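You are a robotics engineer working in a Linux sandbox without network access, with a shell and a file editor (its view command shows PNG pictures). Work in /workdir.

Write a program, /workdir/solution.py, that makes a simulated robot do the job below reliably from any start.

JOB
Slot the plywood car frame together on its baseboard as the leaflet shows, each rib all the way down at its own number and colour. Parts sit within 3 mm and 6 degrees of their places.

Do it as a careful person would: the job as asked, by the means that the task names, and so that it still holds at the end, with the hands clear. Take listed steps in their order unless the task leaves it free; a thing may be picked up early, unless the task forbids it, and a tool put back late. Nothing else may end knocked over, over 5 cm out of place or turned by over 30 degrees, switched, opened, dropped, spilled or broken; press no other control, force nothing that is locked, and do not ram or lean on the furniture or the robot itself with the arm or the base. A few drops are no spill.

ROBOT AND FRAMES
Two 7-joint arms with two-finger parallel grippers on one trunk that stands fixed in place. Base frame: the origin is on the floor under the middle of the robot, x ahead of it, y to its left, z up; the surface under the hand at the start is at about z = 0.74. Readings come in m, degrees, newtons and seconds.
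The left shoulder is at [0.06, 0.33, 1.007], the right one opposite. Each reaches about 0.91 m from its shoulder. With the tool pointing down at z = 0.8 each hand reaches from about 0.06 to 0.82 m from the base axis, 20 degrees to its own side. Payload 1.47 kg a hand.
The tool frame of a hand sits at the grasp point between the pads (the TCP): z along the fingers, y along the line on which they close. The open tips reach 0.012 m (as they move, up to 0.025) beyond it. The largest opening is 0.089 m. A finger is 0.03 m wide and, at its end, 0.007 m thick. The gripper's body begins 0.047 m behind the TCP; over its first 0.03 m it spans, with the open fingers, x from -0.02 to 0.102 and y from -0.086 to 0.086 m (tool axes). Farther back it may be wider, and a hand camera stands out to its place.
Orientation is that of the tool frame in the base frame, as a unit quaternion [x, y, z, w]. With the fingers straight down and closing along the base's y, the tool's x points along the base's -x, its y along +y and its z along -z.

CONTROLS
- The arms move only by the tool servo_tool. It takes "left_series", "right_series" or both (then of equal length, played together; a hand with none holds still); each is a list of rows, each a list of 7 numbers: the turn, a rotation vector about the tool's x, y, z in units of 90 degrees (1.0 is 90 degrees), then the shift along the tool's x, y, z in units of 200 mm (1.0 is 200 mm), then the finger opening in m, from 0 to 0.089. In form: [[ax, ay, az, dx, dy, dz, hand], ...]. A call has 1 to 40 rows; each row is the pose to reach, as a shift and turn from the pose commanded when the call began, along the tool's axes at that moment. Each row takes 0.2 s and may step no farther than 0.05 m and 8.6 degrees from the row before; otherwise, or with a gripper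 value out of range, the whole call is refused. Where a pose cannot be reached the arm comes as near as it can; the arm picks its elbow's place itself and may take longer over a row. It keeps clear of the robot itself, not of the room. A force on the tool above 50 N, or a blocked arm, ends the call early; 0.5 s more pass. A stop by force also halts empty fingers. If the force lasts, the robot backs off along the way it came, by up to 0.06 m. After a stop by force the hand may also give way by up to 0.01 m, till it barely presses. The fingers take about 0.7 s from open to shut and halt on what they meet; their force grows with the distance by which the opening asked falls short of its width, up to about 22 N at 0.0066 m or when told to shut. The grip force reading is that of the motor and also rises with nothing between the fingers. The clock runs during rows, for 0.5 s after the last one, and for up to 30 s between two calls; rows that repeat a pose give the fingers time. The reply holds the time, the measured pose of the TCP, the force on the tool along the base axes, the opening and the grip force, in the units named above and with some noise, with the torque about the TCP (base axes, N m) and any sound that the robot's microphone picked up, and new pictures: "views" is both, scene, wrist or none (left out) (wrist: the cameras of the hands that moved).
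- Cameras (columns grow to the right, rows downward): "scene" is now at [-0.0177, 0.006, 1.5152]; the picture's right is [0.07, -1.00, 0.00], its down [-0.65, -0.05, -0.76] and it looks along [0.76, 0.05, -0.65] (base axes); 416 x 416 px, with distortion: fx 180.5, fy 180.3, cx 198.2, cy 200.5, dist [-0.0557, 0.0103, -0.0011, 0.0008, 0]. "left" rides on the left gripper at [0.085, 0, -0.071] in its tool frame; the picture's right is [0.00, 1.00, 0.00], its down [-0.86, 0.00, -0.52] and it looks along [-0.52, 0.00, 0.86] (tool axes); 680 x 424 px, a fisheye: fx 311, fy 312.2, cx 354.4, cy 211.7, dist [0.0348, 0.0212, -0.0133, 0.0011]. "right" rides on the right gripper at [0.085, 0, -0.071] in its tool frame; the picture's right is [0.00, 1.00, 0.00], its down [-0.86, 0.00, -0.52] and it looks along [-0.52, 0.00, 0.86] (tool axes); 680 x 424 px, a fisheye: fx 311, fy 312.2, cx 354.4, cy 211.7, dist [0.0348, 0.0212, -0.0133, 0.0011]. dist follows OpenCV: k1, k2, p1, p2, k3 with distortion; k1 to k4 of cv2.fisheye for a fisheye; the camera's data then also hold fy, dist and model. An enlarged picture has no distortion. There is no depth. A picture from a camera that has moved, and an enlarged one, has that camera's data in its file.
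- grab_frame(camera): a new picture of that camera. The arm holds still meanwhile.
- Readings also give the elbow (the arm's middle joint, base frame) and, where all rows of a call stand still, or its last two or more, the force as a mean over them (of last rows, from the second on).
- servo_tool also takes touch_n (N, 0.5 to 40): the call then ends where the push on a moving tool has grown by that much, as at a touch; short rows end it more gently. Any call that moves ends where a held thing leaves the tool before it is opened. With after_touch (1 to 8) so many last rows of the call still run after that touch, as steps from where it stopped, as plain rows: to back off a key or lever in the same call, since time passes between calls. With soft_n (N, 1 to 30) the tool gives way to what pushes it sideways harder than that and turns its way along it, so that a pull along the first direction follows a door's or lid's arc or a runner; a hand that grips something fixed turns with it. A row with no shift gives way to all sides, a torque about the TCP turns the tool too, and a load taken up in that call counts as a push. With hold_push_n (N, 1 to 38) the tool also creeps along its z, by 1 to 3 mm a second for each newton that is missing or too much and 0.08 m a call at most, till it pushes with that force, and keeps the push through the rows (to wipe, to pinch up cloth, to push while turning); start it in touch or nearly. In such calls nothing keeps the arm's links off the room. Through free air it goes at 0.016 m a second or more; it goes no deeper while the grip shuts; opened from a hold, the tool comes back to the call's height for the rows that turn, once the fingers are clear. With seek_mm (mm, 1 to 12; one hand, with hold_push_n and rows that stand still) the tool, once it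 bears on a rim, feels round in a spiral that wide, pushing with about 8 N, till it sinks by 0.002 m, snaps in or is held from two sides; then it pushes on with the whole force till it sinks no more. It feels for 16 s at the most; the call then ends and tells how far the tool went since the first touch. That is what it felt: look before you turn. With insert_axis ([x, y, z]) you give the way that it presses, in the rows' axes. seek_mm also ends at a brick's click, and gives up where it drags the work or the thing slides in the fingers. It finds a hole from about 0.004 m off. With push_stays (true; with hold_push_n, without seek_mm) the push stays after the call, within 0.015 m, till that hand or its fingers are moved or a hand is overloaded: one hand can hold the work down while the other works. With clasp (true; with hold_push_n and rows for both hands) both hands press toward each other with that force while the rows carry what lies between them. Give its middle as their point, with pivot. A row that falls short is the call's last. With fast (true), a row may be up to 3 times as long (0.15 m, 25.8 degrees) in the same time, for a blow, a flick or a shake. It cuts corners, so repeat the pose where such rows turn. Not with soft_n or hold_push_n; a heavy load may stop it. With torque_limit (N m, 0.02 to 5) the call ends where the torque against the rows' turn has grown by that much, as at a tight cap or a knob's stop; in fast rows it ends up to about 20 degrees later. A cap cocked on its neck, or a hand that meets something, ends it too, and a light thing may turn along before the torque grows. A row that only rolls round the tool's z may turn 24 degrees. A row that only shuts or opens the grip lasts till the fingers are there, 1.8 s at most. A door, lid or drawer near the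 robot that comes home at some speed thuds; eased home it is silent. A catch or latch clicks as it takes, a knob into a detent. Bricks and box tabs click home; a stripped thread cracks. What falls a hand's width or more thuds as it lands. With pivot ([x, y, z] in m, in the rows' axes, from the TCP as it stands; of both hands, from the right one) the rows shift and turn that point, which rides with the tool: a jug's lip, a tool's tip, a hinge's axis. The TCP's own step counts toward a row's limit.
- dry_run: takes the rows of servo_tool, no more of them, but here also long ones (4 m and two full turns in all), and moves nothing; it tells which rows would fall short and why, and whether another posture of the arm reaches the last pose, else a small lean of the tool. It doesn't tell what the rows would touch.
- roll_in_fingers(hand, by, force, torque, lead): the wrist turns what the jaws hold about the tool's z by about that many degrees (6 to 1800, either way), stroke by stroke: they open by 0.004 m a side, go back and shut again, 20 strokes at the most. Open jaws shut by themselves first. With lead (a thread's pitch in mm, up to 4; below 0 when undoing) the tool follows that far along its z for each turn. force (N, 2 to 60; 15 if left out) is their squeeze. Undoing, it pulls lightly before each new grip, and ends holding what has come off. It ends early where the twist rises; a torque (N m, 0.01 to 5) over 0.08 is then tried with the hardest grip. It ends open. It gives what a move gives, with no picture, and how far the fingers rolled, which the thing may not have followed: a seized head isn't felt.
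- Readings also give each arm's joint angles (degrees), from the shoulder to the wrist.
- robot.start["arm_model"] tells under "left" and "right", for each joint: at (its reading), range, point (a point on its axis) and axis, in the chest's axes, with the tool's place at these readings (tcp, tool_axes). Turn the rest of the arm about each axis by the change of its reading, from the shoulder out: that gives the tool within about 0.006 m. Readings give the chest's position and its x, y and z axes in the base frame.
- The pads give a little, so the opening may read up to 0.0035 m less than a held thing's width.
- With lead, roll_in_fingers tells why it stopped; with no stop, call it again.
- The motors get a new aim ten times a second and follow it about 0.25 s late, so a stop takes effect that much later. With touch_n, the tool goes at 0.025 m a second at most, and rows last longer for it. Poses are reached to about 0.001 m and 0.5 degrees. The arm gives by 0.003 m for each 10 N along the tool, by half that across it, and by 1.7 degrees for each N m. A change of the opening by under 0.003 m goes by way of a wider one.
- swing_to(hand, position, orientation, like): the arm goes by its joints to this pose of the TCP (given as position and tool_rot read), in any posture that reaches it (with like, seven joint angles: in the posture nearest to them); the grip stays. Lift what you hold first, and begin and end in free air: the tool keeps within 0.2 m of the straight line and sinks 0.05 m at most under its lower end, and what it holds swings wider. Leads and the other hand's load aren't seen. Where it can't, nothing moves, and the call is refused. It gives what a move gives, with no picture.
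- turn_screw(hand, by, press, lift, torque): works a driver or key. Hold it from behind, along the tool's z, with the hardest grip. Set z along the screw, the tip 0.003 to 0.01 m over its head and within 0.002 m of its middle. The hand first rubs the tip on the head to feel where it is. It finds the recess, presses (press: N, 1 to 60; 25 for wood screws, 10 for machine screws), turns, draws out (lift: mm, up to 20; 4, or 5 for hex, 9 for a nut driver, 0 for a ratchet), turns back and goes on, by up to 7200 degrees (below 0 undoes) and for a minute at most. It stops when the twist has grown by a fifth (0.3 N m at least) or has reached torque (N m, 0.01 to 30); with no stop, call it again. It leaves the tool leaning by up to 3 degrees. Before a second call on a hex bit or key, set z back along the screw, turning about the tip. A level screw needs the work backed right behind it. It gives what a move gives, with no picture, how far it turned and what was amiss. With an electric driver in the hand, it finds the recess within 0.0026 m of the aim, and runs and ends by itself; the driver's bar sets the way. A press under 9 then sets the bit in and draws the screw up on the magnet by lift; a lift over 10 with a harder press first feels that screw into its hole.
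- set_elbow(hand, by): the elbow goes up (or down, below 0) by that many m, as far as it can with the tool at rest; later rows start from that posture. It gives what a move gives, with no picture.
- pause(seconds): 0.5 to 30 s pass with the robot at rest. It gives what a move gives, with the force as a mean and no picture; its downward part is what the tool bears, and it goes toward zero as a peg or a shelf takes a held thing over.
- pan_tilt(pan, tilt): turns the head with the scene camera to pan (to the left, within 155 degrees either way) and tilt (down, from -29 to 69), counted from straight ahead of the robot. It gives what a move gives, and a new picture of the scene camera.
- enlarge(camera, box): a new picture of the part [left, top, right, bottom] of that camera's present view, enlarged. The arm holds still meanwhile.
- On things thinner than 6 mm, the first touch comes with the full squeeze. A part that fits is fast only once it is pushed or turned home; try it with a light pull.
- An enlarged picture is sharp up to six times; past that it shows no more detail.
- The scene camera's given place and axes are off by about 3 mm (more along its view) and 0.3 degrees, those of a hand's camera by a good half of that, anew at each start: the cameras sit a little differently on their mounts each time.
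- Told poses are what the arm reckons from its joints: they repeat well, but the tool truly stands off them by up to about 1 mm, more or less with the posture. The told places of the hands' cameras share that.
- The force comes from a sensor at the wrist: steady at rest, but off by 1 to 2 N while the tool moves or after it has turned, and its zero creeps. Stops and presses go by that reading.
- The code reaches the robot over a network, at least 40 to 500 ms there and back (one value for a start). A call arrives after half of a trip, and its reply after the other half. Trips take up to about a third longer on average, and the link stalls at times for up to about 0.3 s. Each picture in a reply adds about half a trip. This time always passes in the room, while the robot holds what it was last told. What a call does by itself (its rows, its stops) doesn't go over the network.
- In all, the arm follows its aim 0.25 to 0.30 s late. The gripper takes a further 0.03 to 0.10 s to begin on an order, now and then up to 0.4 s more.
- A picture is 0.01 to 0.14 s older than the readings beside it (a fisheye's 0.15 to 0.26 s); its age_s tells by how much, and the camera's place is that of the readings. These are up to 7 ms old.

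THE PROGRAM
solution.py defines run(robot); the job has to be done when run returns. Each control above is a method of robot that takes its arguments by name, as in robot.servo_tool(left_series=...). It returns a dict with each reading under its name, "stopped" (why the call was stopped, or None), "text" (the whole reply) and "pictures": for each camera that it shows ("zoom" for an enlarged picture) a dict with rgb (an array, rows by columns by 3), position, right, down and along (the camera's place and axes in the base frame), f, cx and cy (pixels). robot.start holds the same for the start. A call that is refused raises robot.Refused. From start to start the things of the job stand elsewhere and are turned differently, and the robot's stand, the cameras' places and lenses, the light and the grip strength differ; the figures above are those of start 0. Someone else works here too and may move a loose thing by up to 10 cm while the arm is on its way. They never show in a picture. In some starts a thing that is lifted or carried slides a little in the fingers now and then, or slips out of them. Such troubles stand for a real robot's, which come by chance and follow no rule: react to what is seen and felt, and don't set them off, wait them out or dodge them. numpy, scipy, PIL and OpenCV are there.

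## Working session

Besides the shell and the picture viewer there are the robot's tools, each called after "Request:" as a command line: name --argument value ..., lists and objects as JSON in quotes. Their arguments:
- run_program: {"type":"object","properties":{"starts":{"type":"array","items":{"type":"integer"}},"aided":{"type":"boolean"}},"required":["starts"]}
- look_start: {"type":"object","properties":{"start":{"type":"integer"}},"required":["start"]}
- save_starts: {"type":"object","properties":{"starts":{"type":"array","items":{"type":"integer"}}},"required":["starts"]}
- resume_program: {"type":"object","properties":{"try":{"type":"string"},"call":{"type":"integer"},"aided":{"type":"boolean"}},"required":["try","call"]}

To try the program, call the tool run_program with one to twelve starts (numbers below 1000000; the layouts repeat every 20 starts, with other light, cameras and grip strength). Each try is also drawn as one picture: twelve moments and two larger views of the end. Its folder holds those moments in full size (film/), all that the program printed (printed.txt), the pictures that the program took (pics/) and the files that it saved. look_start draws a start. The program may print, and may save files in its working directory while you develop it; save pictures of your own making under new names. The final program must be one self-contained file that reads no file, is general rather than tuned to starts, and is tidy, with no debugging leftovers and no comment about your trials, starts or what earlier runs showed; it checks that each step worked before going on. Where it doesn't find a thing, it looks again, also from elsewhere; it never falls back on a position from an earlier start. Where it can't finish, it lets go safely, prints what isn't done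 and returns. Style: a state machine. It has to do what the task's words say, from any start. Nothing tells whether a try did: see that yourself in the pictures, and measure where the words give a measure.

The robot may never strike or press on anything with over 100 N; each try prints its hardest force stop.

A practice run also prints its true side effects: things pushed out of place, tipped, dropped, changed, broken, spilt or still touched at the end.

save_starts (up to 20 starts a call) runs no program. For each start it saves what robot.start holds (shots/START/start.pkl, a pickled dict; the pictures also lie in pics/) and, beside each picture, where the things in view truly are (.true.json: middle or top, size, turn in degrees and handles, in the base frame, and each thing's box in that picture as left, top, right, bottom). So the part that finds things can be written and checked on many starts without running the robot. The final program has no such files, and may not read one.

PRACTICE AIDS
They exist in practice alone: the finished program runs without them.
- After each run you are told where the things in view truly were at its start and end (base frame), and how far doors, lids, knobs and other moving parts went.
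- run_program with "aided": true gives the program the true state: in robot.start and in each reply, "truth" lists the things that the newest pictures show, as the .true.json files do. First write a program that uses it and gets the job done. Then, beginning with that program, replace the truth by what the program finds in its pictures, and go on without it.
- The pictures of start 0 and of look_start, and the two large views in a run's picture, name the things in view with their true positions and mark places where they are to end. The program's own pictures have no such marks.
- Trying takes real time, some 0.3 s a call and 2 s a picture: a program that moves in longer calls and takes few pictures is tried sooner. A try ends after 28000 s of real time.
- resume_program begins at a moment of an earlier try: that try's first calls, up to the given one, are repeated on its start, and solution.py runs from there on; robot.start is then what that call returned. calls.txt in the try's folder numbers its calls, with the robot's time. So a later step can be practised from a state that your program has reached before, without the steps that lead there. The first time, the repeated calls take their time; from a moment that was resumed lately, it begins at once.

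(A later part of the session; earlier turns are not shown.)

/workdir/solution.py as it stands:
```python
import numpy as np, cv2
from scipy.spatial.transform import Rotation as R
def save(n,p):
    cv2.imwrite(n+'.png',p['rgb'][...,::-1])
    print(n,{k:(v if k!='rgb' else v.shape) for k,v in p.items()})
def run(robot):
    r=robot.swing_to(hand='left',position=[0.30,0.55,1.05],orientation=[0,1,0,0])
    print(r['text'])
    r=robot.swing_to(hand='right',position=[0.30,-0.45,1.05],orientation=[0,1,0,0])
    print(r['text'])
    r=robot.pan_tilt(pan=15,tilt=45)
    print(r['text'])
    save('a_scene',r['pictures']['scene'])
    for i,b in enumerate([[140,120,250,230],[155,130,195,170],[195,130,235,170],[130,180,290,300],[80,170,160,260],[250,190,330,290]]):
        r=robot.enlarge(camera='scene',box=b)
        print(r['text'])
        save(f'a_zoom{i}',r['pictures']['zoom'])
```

View /workdir/runs/003_start1/film.png

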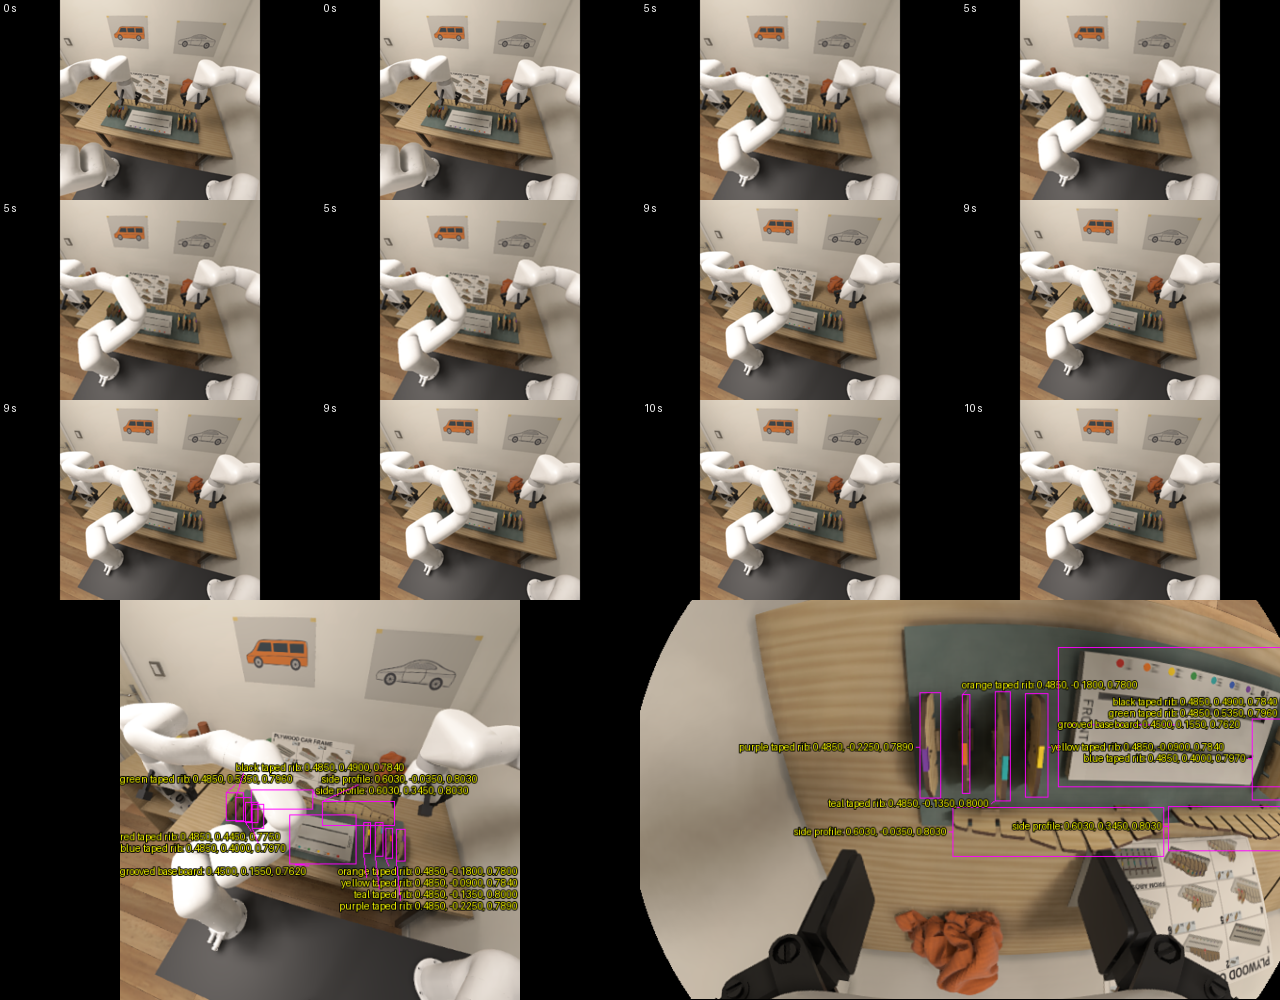

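View /workdir/runs/003_start1/a_zoom0.png

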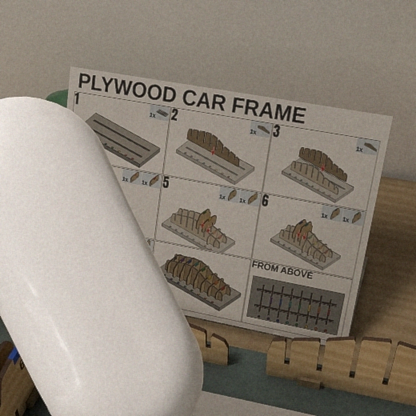

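View /workdir/runs/003_start1/a_zoom3.png

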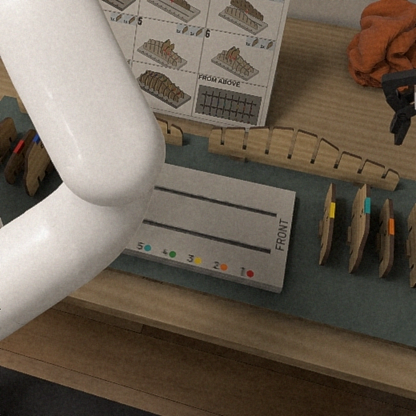

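```bash
cd /workdir && mkdir -p v && python3 -c "
import cv2,numpy as np
ims=[cv2.imread(f'shots/{s}/pics/000_scene.png') for s in range(20)]
for k in range(2):
    m=np.vstack([np.hstack(ims[k*10+r*4:k*10+r*4+4]+[np.zeros_like(ims[0])]*0) for r in range(2)]) 
m=np.vstack([np.hstack(ims[r*5:r*5+5]) for r in range(4)])
cv2.imwrite('v/allscene.png',m)
"
```

```text
(no output)
```

View /workdir/v/allscene.png

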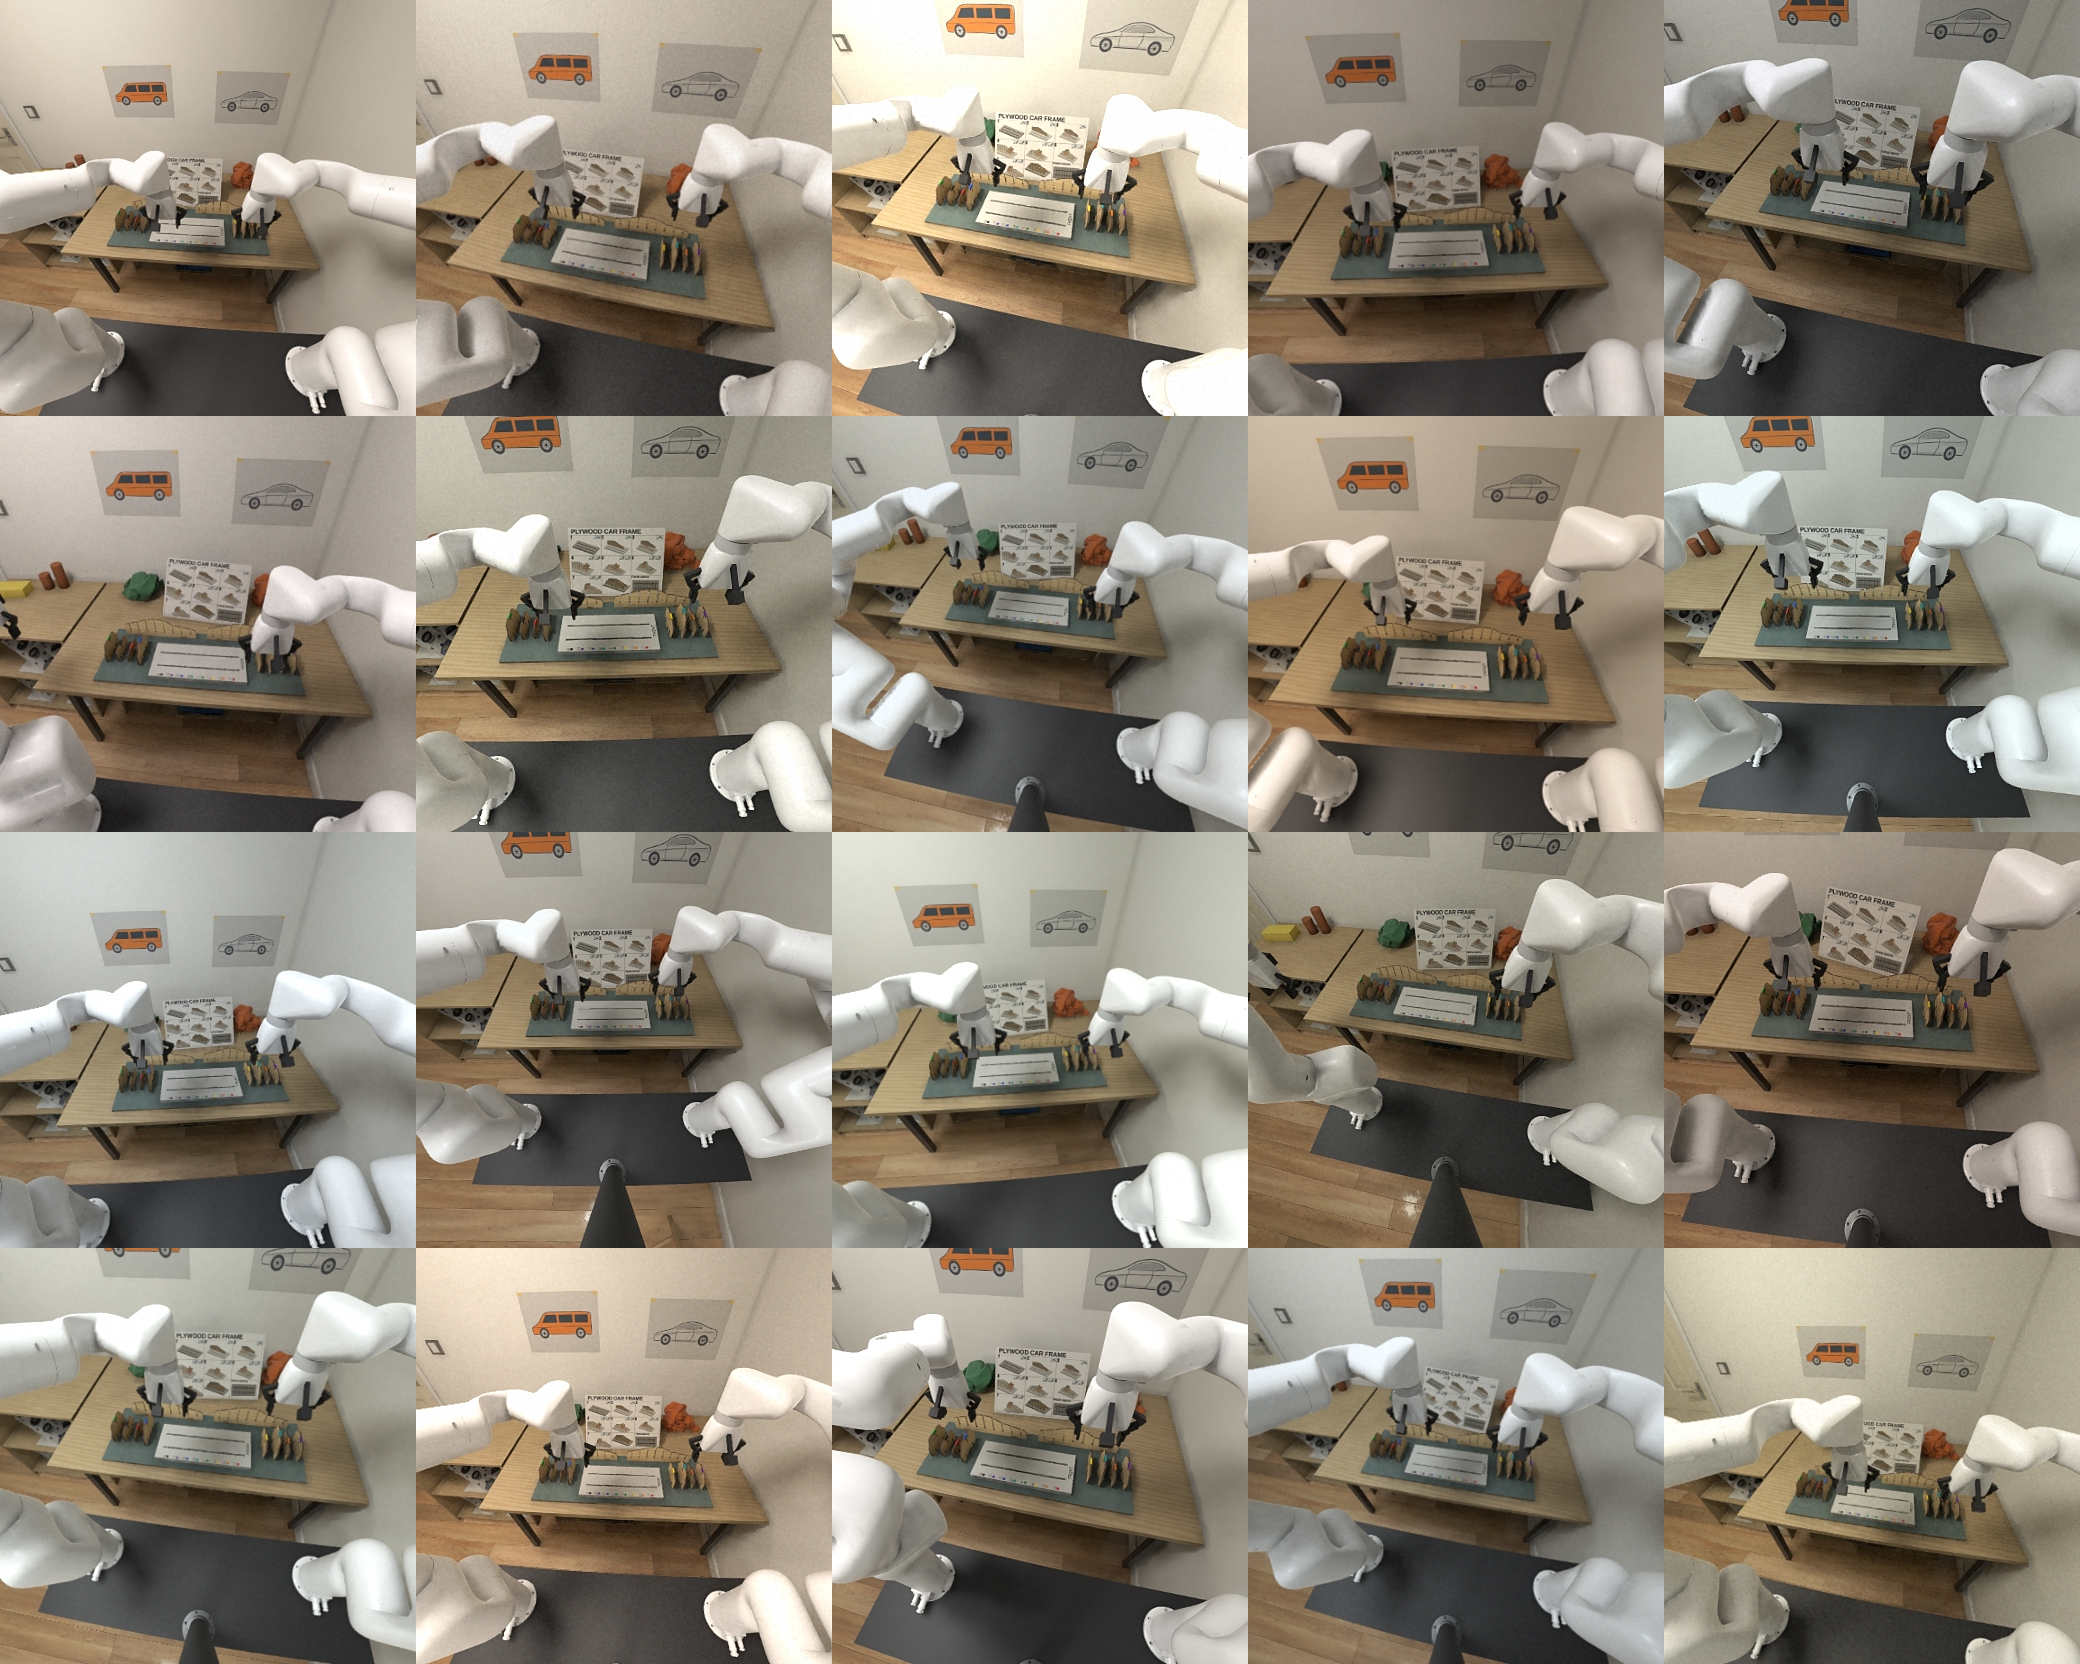

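```bash
cd /workdir && cat > devlib.py <<'E'
import numpy as np, cv2, pickle
from scipy.spatial.transform import Rotation as R
DOWN=R.from_quat([0,1,0,0])
def save(n,p):
    cv2.imwrite(n+'.png',p['rgb'][...,::-1])
    pickle.dump(p,open(n+'.pkl','wb'))
def ori(yaw=0,pitch=0,roll=0):
    return R.from_euler('z',yaw,degrees=True)*R.from_euler('y',-pitch,degrees=True)*R.from_euler('x',roll,degrees=True)*DOWN
class Arm:
    def __init__(s,robot,hand):
        s.robot=robot;s.hand=hand;s.sync(robot.start);s.grip=min(0.089,robot.start[hand+'_grip_width'])
    def sync(s,r):
        s.p=np.array(r[s.hand+'_position']);s.R=R.from_quat(r[s.hand+'_tool_rot'])
    def go(s,p,rot=None,grip=None,step=0.03,ang=7,hold=1,**kw):
        p=np.array(p,float);rot=s.R if rot is None else rot
        if grip is not None: s.grip=grip
        d=s.R.inv().apply(p-s.p);w=(s.R.inv()*rot).as_rotvec()
        n=max(1,int(np.ceil(max(np.linalg.norm(d)/step,np.degrees(np.linalg.norm(w))/ang))))
        rows=[list(w*(i+1)/n/(np.pi/2))+list(d*(i+1)/n/0.2)+[s.grip] for i in range(n)]
        rows+=[rows[-1]]*hold
        r=s.robot.servo_tool(**{s.hand+'_series':[[float(v) for v in x] for x in rows]},**kw)
        if r['stopped']: print('STOPPED',r['stopped']);s.sync(r)
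        else: s.p=p;s.R=rot
        h=s.hand
        print(h,'go',np.round(p,4),'->',r[h+'_position'],'F',r[h+'_wrist_force'],'w',r[h+'_grip_width'],'q',r[h+'_joint angles'],'elb',r[h+'_elbow'],'t',r['clock'])
        return r
def proj(p,X):
    X=np.atleast_2d(X)-p['position']
    x,y,z=X@p['right'],X@p['down'],X@p['along']
    fy=p.get('fy',p['f'])
    if p.get('model')=='fisheye':
        r=np.hypot(x,y);t=np.arctan2(r,z);k=p['dist']
        td=t*(1+k[0]*t**2+k[1]*t**4+k[2]*t**6+k[3]*t**8);s=td/np.maximum(r,1e-12)
        u,v=x*s,y*s
    else:
        u,v=x/z,y/z
        if 'dist' in p:
            k1,k2,p1,p2,k3=p['dist'];r2=u*u+v*v;s=1+k1*r2+k2*r2**2+k3*r2**3
            u,v=u*s+2*p1*u*v+p2*(r2+2*u*u),v*s+p1*(r2+2*v*v)+2*p2*u*v
    return np.stack([p['cx']+p['f']*u,p['cy']+fy*v],-1)
def zoom(robot,cam,pic,X,half,name=None):
    u,v=proj(pic,X)[0]
    h,w=pic['rgb'].shape[:2]
    hx,hy=half,half*h/w
    b=[int(round(u-hx)),int(round(v-hy)),int(round(u+hx)),int(round(v+hy))]
    r=robot.enlarge(camera=cam,box=b)
    p=r['pictures']['zoom']
    print('zoom',name,b,r['text'][:100],p['f'],p['cx'],p['cy'],p['along'],p['rgb'].shape)
    if name: save(name,p)
    return p
E
cat devlib.py > solution.py; cat >> solution.py <<'E'
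def run(robot):
    L=Arm(robot,'left')
    r=L.go([0.55,0.248,1.06],ori(0,20),views='wrist')
    pic=r['pictures']['left'];save('l0',pic)
    zoom(robot,'left',pic,[0.774,0.248,0.873],200,'leaf')
    k=0
    for dz in (0.07,-0.01,-0.09):
        for dy in (0.14,0,-0.14):
            zoom(robot,'left',pic,[0.774+dz*0.7,0.248+dy,0.873+dz],75,f'leaf{k}');k+=1
    print(r['truth'])
E
```

```text
(no output)
```

Request:
run_program --starts '[1]' --aided true

```text
start 1: the program ran to its end; ended at 4 s after 11 calls; force stops 0; side effects: none; picture: runs/004_start1/film.png
truly, at the start (base frame, m): side profile middle [0.603, 0.345, 0.803], turned -90.0 degrees; side profile middle [0.603, -0.035, 0.803], turned -90.0 degrees; red taped rib middle [0.485, 0.445, 0.775], turned 0.0 degrees; orange taped rib middle [0.485, -0.18, 0.78], turned 0.0 degrees; yellow taped rib middle [0.485, -0.09, 0.784], turned 0.0 degrees; green taped rib middle [0.485, 0.535, 0.796], turned 0.0 degrees; teal taped rib middle [0.485, -0.135, 0.8], turned 0.0 degrees; blue taped rib middle [0.485, 0.4, 0.797], turned 0.0 degrees; purple taped rib middle [0.485, -0.225, 0.789], turned 0.0 degrees; black taped rib middle [0.485, 0.49, 0.784], turned 0.0 degrees; grooved baseboard middle [0.45, 0.155, 0.762], turned -90.0 degrees; frame board middle [0.485, 0.155, 0.752], turned -90.0 degrees; frame leaflet middle [0.774, 0.248, 0.873], turned -91.0 degrees
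truly, at the end (base frame, m): side profile middle [0.603, 0.345, 0.803], turned -90.0 degrees; side profile middle [0.603, -0.035, 0.803], turned -90.0 degrees; red taped rib middle [0.485, 0.445, 0.775], turned 0.0 degrees; orange taped rib middle [0.485, -0.18, 0.78], turned 0.0 degrees; yellow taped rib middle [0.485, -0.09, 0.784], turned 0.0 degrees; green taped rib middle [0.485, 0.535, 0.796], turned 0.0 degrees; teal taped rib middle [0.485, -0.135, 0.8], turned 0.0 degrees; blue taped rib middle [0.485, 0.4, 0.797], turned 0.0 degrees; purple taped rib middle [0.485, -0.225, 0.789], turned 0.0 degrees; black taped rib middle [0.485, 0.49, 0.784], turned 0.0 degrees; frame leaflet middle [0.774, 0.248, 0.873], turned -91.0 degrees; grooved baseboard middle [0.45, 0.155, 0.762], turned -90.0 degrees; frame board middle [0.485, 0.155, 0.752], turned -90.0 degrees
f its own 1368.7 341.7 274.4 [ 0.7793  0.0031 -0.6266] (680, 680, 3)
zoom leaf5 [173, 179, 323, 273] 3.93 times; it has an f, cx and cy of its own 1223.5 804.0 276.2 [ 0.7793  0.0032 -0.6266] (680, 680, 3)
zoom leaf6 [382, 106, 532, 200] 3.85 times; it has an f, cx and cy of its own 1196.6 -106.5 595.4 [ 0.7793  0.0031 -0.6266] (680, 680, 3)
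zoom leaf7 [279, 104, 429, 198] 4.29 times; it has an f, cx and cy of its own 1335.1 341.6 612.1 [ 0.7792  0.0032 -0.6267] (680, 680, 3)
zoom leaf8 [175, 106, 325, 200] 3.83 times; it has an f, cx and cy of its own 1191.9 792.8 594.9 [ 0.7793  0.0031 -0.6267] (680, 680, 3)
[{'name': 'side profile', 'centre': [0.603, 0.345, 0.803], 'size': [0.33, 0.006, 0.101], 'yaw': -90.0, 'tilt': 0, 'foot_top_z': [0.752, 0.853]}, {'name': 'side profile', 'centre': [0.603, -0.035, 0.803], 'size': [0.33, 0.006, 0.101], 'yaw': -90.0, 'tilt': 0, 'foot_top_z': [0.752, 0.853]}, {'name': 'red taped rib', 'centre': [0.485, 0.445, 0.775], 'size': [0.108, 0.006, 0.047], 'yaw': 0.0, 'tilt': 0, 'foot_top_z': [0.752, 0.799]}, {'name': 'orange taped rib', 'centre': [0.485, -0.18, 0.78], 'size': [0.124, 0.006, 0.057], 'yaw': 0.0, 'tilt': 0, 'foot_top_z': [0.752, 0.809]}, {'name': 'yellow taped rib', 'centre': [0.485, -0.09, 0.784], 'size': [0.13, 0.006, 0.065], 'yaw': 0.0, 'tilt': 0, 'foot_top_z': [0.752, 0.817]}, {'name': 'green taped rib', 'centre': [0.485, 0.535, 0.796], 'size': [0.132, 0.006, 0.089], 'yaw': 0.0, 'tilt': 0, 'foot_top_z': [0.752, 0.841]}, {'name': 'teal taped rib', 'centre': [0.485, -0.135, 0.8], 'size': [0.134, 0.006, 0.096], 'yaw': 0.0, 'tilt': 0, 'foot_top_z': [0.752, 0.848]}, {'name': 'blue taped rib', 'centre': [0.485, 0.4, 0.797], 'size': [0.136, 0.006, 0.09], 'yaw': 0.0, 'tilt': 0, 'foot_top_z': [0.752, 0.842]}, {'name': 'purple taped rib', 'centre': [0.485, -0.225, 0.789], 'size': [0.132, 0.006, 0.075], 'yaw': 0.0, 'tilt': 0, 'foot_top_z': [0.752, 0.827]}, {'name': 'black taped rib', 'centre': [0.485, 0.49, 0.784], 'size': [0.116, 0.006, 0.064], 'yaw': 0.0, 'tilt': 0, 'foot_top_z': [0.752, 0.816]}, {'name': 'frame leaflet', 'centre': [0.774, 0.248, 0.873], 'size': [0.42, 0.193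, 0.265], 'yaw': -91.0, 'tilt': 0, 'foot_top_z': [0.74, 1.005]}, {'name': 'grooved baseboard', 'centre': [0.45, 0.155, 0.762], 'size': [0.38, 0.176, 0.02], 'yaw': -90.0, 'tilt': 0, 'foot_top_z': [0.752, 0.772]}, {'name': 'frame board', 'centre': [0.485, 0.155, 0.752], 'size': [0.82, 0.3, 0.024], 'yaw': -90.0, 'tilt': 0, 'foot_top_z': [0.74, 0.764]}]
```

```bash
cd /workdir && python3 -c "
import cv2,numpy as np
d='runs/004_start1/'
a=cv2.imread(d+'leaf.png')[::-1,::-1]
cv2.imwrite('v/leaf.png',cv2.resize(a,None,fx=1.5,fy=1.5,interpolation=cv2.INTER_CUBIC))
ims=[cv2.imread(d+f'leaf{k}.png')[::-1,::-1] for k in range(9)]
cv2.imwrite('v/leafs.png',np.vstack([np.hstack(ims[r*3:r*3+3]) for r in range(3)]))
"; head -c 1500 runs/004_start1/printed.txt
```

```text
left go [0.55  0.248 1.06 ] -> [0.5505, 0.2485, 1.0602] F [0.0, 0.0, 0.1] w 0.0888 q [50.4, -14.2, -35.8, 119.9, -16.6, 53.2, -158.1] elb [0.064, 0.3729, 1.3009] t 2.0
zoom leaf [154, 111, 554, 360] 1.38 times; it has an f, cx and cy of its own 428.1 340.7 295.9 [ 0.779   0.0035 -0.627 ] (680, 680, 3)
zoom leaf0 [384, 252, 534, 346] 3.73 times; it has an f, cx and cy of its own 1159.2 -111.5 -30.2 [ 0.7792  0.0033 -0.6268] (680, 680, 3)
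zoom leaf1 [279, 255, 429, 349] 4.19 times; it has an f, cx and cy of its own 1304.3 341.9 -61.1 [ 0.7792  0.0032 -0.6267] (680, 680, 3)
zoom leaf2 [173, 253, 323, 346] 3.71 times; it has an f, cx and cy of its own 1153.9 797.4 -31.3 [ 0.7793  0.0031 -0.6267] (680, 680, 3)
zoom leaf3 [385, 179, 535, 272] 3.94 times; it has an f, cx and cy of its own 1226.5 -121.3 278.2 [ 0.7793  0.0031 -0.6266] (680, 680, 3)
zoom leaf4 [279, 179, 429, 273] 4.40 times; it has an f, cx and cy of its own 1368.7 341.7 274.4 [ 0.7793  0.0031 -0.6266] (680, 680, 3)
zoom leaf5 [173, 179, 323, 273] 3.93 times; it has an f, cx and cy of its own 1223.5 804.0 276.2 [ 0.7793  0.0032 -0.6266] (680, 680, 3)
zoom leaf6 [382, 106, 532, 200] 3.85 times; it has an f, cx and cy of its own 1196.6 -106.5 595.4 [ 0.7793  0.0031 -0.6266] (680, 680, 3)
zoom leaf7 [279, 104, 429, 198] 4.29 times; it has an f, cx and cy of its own 1335.1 341.6 612.1 [ 0.7792  0.0032 -0.6267] (680, 680, 3)
zoom leaf8 [175, 106, 325, 200] 3.83 times; it has an f, cx and cy of its own 1191.9 792.8 594.9 [
```

View /workdir/v/leafs.png

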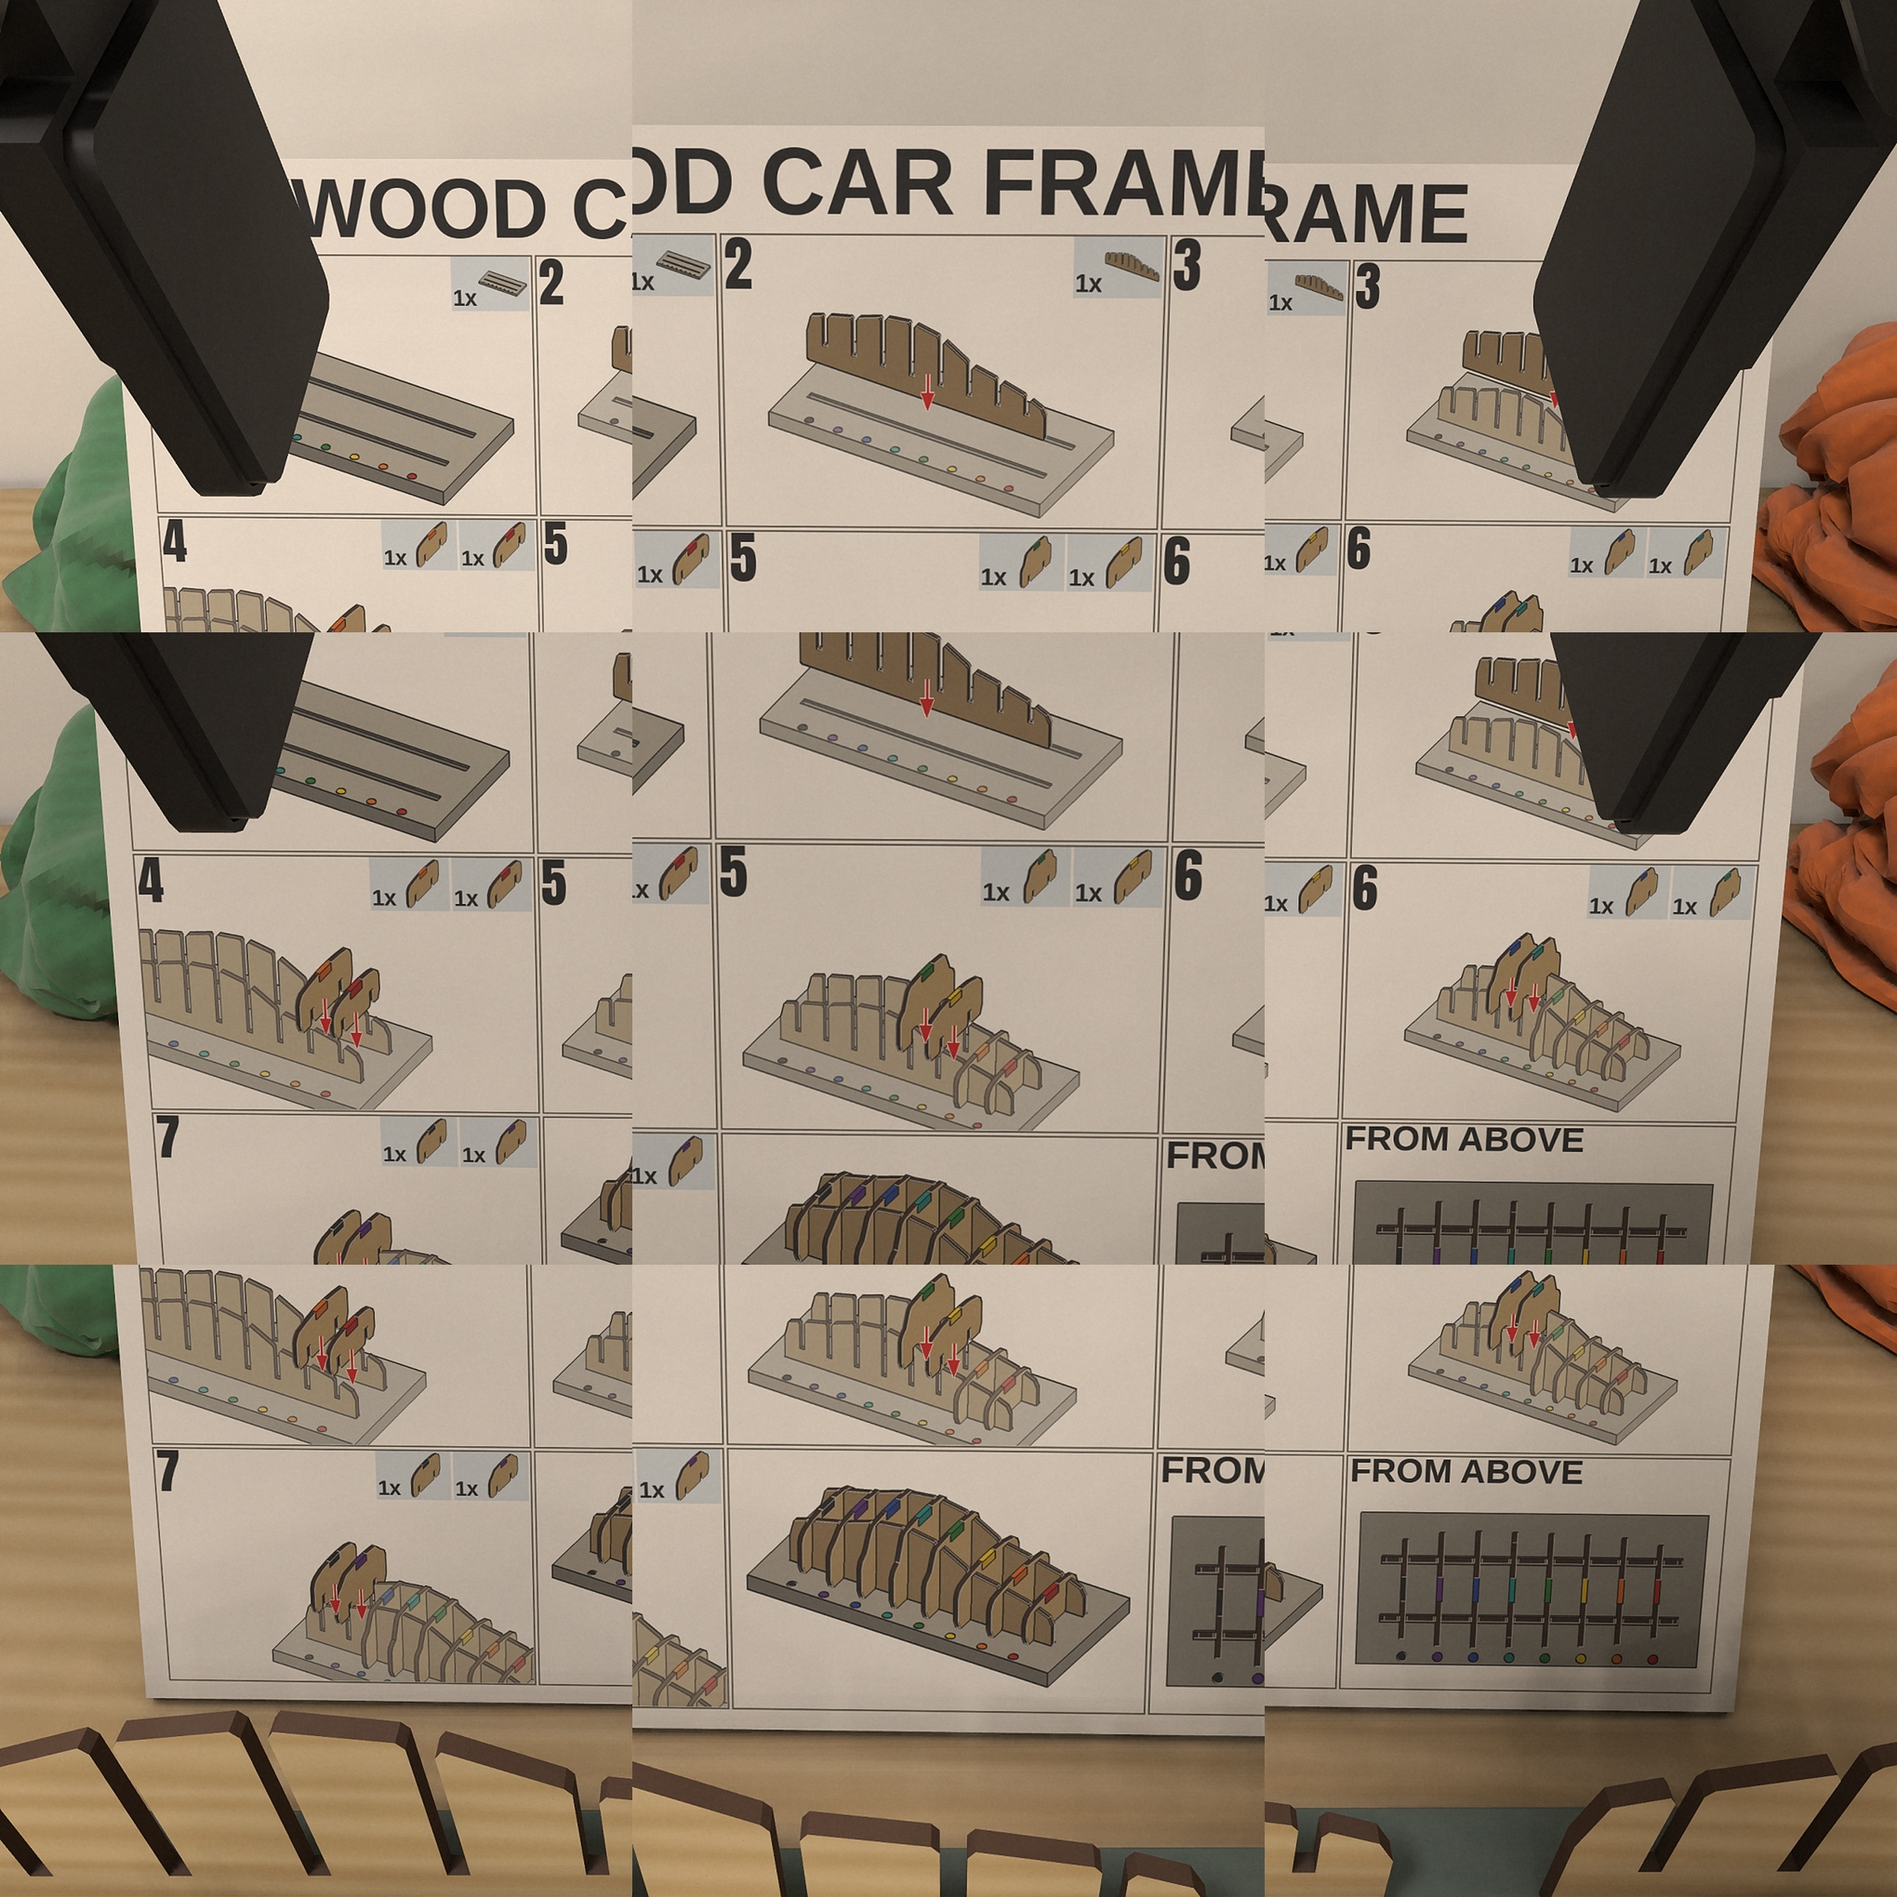

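```bash
cd /workdir && cat devlib.py > solution.py; cat >> solution.py <<'E'
def run(robot):
    L=Arm(robot,'left'); Rr=Arm(robot,'right')
    bx,by=0.55,0.005
    r=L.go([bx+0.03,by+0.05,0.98],ori(0,-31),views='wrist')
    pic=r['pictures']['left'];save('top',pic)
    zoom(robot,'left',pic,[bx,by,0.772],230,'top_all')
    for k,dy in enumerate((0.14,0,-0.14)):
        zoom(robot,'left',pic,[bx,by+dy,0.772],100,f'top{k}')
    for k,(dx,dy) in enumerate(((0.035,0.16),(-0.035,0.16),(0.035,-0.16),(-0.035,-0.16))):
        zoom(robot,'left',pic,[bx+dx,by+dy,0.772],40,f'gr{k}')
    r=L.go([bx-0.02,by+0.19,0.90],ori(0,25),views='wrist')
    pic=r['pictures']['left'];save('prof',pic)
    zoom(robot,'left',pic,[bx+0.153,by+0.19,0.80],210,'prof_all')
    for k,dy in enumerate((0.12,0.04,-0.04,-0.12)):
        zoom(robot,'left',pic,[bx+0.153,by+0.19+dy,0.80],75,f'prof{k}')
    r=L.go([bx+0.035,by+0.12,0.93],ori(60,15),views='wrist',step=0.02)
    r=L.go([bx+0.035,by+0.14,0.90],ori(90,15),views='wrist')
    pic=r['pictures']['left'];save('ribL',pic)
    zoom(robot,'left',pic,[bx+0.035,by+0.27,0.80],130,'ribL_all')
    r=L.go([bx-0.1,by+0.31,0.95],ori(0,5),views='wrist')
    pic=r['pictures']['left'];save('ribL2',pic)
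    zoom(robot,'left',pic,[bx+0.035,by+0.31,0.78],130,'ribL2_all')
    r=Rr.go([bx-0.1,by-0.31,0.95],ori(0,5),views='wrist')
    pic=r['pictures']['right'];save('ribR2',pic)
    zoom(robot,'right',pic,[bx+0.035,by-0.31,0.78],130,'ribR2_all')
    r=Rr.go([bx+0.035,by-0.14,0.95],ori(-60,15),views='wrist',step=0.02)
    r=Rr.go([bx+0.035,by-0.14,0.90],ori(-90,15),views='wrist')
    pic=r['pictures']['right'];save('ribR',pic)
    zoom(robot,'right',pic,[bx+0.035,by-0.27,0.80],130,'ribR_all')
E
```

```text
(no output)
```

Request:
run_program --starts '[3]'

```text
start 3: the program ran to its end; ended at 25 s after 25 calls; force stops 0; side effects: none; picture: runs/005_start3/film.png
truly, at the start (base frame, m): side profile middle [0.703, 0.195, 0.803], turned -90.0 degrees; side profile middle [0.703, -0.185, 0.803], turned -90.0 degrees; red taped rib middle [0.585, 0.295, 0.775], turned 0.0 degrees; orange taped rib middle [0.585, -0.33, 0.78], turned 0.0 degrees; yellow taped rib middle [0.585, -0.24, 0.784], turned 0.0 degrees; green taped rib middle [0.585, 0.385, 0.796], turned 0.0 degrees; teal taped rib middle [0.585, -0.285, 0.8], turned 0.0 degrees; blue taped rib middle [0.585, 0.25, 0.797], turned 0.0 degrees; purple taped rib middle [0.585, -0.375, 0.789], turned 0.0 degrees; black taped rib middle [0.585, 0.34, 0.784], turned 0.0 degrees; grooved baseboard middle [0.55, 0.005, 0.762], turned -90.0 degrees; frame board middle [0.585, 0.005, 0.752], turned -90.0 degrees
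truly, at the end (base frame, m): side profile middle [0.703, 0.195, 0.803], turned -90.0 degrees; side profile middle [0.703, -0.185, 0.803], turned -90.0 degrees; red taped rib middle [0.585, 0.295, 0.775], turned 0.0 degrees; orange taped rib middle [0.585, -0.33, 0.78], turned 0.0 degrees; yellow taped rib middle [0.585, -0.24, 0.784], turned 0.0 degrees; green taped rib middle [0.585, 0.385, 0.796], turned 0.0 degrees; teal taped rib middle [0.585, -0.285, 0.8], turned 0.0 degrees; blue taped rib middle [0.585, 0.25, 0.797], turned 0.0 degrees; purple taped rib middle [0.585, -0.375, 0.789], turned 0.0 degrees; black taped rib middle [0.585, 0.34, 0.784], turned 0.0 degrees; grooved baseboard middle [0.55, 0.005, 0.762], turned -90.0 degrees; frame board middle [0.585, 0.005, 0.752], turned -90.0 degrees; frame leaflet middle [0.908, 0.006, 0.873], turned -85.0 degrees
1642.5 491.6 [ 0.0535  0.001  -0.9986] (680, 680, 3)
left go [0.53  0.195 0.9  ] -> [0.5195, 0.2057, 0.9026] F [-0.1, 0.2, 0.9] w 0.0889 q [18.1, -6.1, -3.6, 145.7, -27.7, 14.9, -140.4] elb [0.081, 0.327, 1.304] t 7.5
zoom prof_all [134, 123, 554, 385] 1.25 times; it has an f, cx and cy of its own 387.9 362.7 264.4 [ 0.8574 -0.0031 -0.5148] (680, 680, 3)
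zoom prof0 [384, 207, 534, 300] 3.89 times; it has an f, cx and cy of its own 1208.9 -115.7 154.8 [ 0.8572 -0.003  -0.5149] (680, 680, 3)
zoom prof1 [309, 208, 459, 301] 4.31 times; it has an f, cx and cy of its own 1339.8 201.6 144.4 [ 0.8572 -0.0029 -0.515 ] (680, 680, 3)
zoom prof2 [231, 207, 381, 301] 4.24 times; it has an f, cx and cy of its own 1320.0 563.7 147.0 [ 0.8572 -0.0029 -0.5151] (680, 680, 3)
zoom prof3 [158, 205, 308, 299] 3.73 times; it has an f, cx and cy of its own 1161.0 854.1 164.8 [ 0.8571 -0.0029 -0.5151] (680, 680, 3)
left go [0.585 0.125 0.93 ] -> [0.5729, 0.135, 0.9342] F [-0.6, -1.4, 1.1] w 0.0889 q [23.1, 14.1, 3.8, 106.5, -20.4, 57.6, -82.4] elb [0.171, 0.279, 1.2781] t 11.5
left go [0.585 0.145 0.9  ] -> [0.5745, 0.1558, 0.9053] F [-0.7, -1.9, 1.8] w 0.0889 q [23.9, 19.8, 0.4, 101.8, -16.6, 63.0, -57.2] elb [0.1959, 0.2691, 1.265] t 13.5
zoom ribL_all [218, 182, 478, 344] 2.34 times; it has an f, cx and cy of its own 727.5 358.4 203.4 [ 0.036   0.7187 -0.6944] (680, 680, 3)
left go [0.45  0.315 0.95 ] -> [0.437, 0.3257, 0.9481] F [0.2, 0.1, 0.2] w 0.0889 q [19.1, -23.6, -17.3, 144.4, -9.5, 50.7, -171.9] elb [-0.0019, 0.3679, 1.296] t 17.3
zoom ribL2_all [215, 174, 475, 336] 2.35 times; it has an f, cx and cy of its own 732.1 367.2 223.9 [ 0.6305  0.0014 -0.7762] (680, 680, 3)
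right go [ 0.45  -0.305  0.95 ] -> [0.4492, -0.3044, 0.9496] F [0.0, -0.1, 0.1] w 0.0889 q [61.4, -29.7, -52.0, 137.9, -28.3, 59.5, -153.6] elb [0.0399, -0.4529, 1.278] t 19.1
zoom ribR2_all [224, 175, 484, 337] 2.35 times; it has an f, cx and cy of its own 732.1 341.0 222.3 [ 5.899e-01  1.000e-04 -8.074e-01] (680, 680, 3)
right go [ 0.585 -0.135  0.95 ] -> [0.5846, -0.1353, 0.9499] F [0.1, 0.1, 0.0] w 0.0889 q [66.7, 23.6, -48.0, 99.6, 2.9, 62.1, -100.0] elb [0.155, -0.208, 1.2611] t 22.5
right go [ 0.585 -0.135  0.9  ] -> [0.5851, -0.1351, 0.8998] F [0.2, -0.1, 0.3] w 0.0889 q [64.1, 35.0, -49.0, 93.5, 12.5, 67.9, -75.9] elb [0.1809, -0.171, 1.2271] t 24.4
zoom ribR_all [225, 193, 485, 355] 2.32 times; it has an f, cx and cy of its own 720.3 338.1 175.9 [-3.000e-04 -7.222e-01 -6.917e-01] (680, 680, 3)
```

```bash
cd /workdir && head -12 runs/005_start3/printed.txt | cut -c1-260; python3 -c "
import cv2,numpy as np
d='runs/005_start3/'
f=lambda n:cv2.imread(d+n+'.png')[::-1,::-1]
cv2.imwrite('v/a.png',np.vstack([np.hstack([f('top_all'),f('prof_all')]),np.hstack([f('ribL_all'),f('ribR_all')])]))
cv2.imwrite('v/b.png',np.vstack([np.hstack([f('gr0'),f('gr2')]),np.hstack([f('ribL2_all'),f('ribR2_all')])]))
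"
```

```text
left go [0.58  0.055 0.98 ] -> [0.5654, 0.066, 0.9841] F [0.0, 0.3, -0.6] w 0.0889 q [23.1, 57.9, -3.3, 25.7, 14.5, 122.5, -154.3] elb [0.3149, 0.2241, 1.1182] t 2.7
zoom top_all [65, 78, 525, 365] 1.06 times; it has an f, cx and cy of its own 331.1 463.3 321.4 [ 5.360e-02  9.000e-04 -9.985e-01] (680, 680, 3)
zoom top0 [331, 159, 531, 284] 3.05 times; it has an f, cx and cy of its own 950.1 72.5 305.7 [ 5.350e-02  9.000e-04 -9.986e-01] (680, 680, 3)
zoom top1 [195, 159, 395, 284] 3.13 times; it has an f, cx and cy of its own 973.2 550.3 305.5 [ 0.0535  0.001  -0.9986] (680, 680, 3)
zoom top2 [75, 159, 275, 283] 2.30 times; it has an f, cx and cy of its own 716.3 866.4 310.4 [ 0.0535  0.001  -0.9986] (680, 680, 3)
zoom gr0 [408, 229, 488, 279] 7.62 times; it has an f, cx and cy of its own 2370.8 -413.2 -0.6 [ 0.0536  0.001  -0.9986] (680, 680, 3)
zoom gr1 [409, 162, 489, 212] 7.68 times; it has an f, cx and cy of its own 2389.3 -423.9 541.6 [ 0.0536  0.001  -0.9986] (680, 680, 3)
zoom gr2 [123, 226, 203, 276] 5.75 times; it has an f, cx and cy of its own 1788.5 1617.1 72.2 [ 5.350e-02  9.000e-04 -9.986e-01] (680, 680, 3)
zoom gr3 [120, 165, 200, 215] 5.78 times; it has an f, cx and cy of its own 1797.0 1642.5 491.6 [ 0.0535  0.001  -0.9986] (680, 680, 3)
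left go [0.53  0.195 0.9  ] -> [0.5195, 0.2057, 0.9026] F [-0.1, 0.2, 0.9] w 0.0889 q [18.1, -6.1, -3.6, 145.7, -27.7, 14.9, -140.4] elb [0.081, 0.327, 1.304] t 7.5
zoom prof_all [134, 123, 554, 385] 1.25 times; it has an f, cx and cy of its own 387.9 362.7 264.4 [ 0.8574 -0.0031 -0.5148] (680, 680, 3)
zoom prof0 [384, 207, 534, 300] 3.89 times; it has an f, cx and cy of its own 1208.9 -115.7 154.8 [ 0.8572 -0.003  -0.5149] (680, 680, 3)
```

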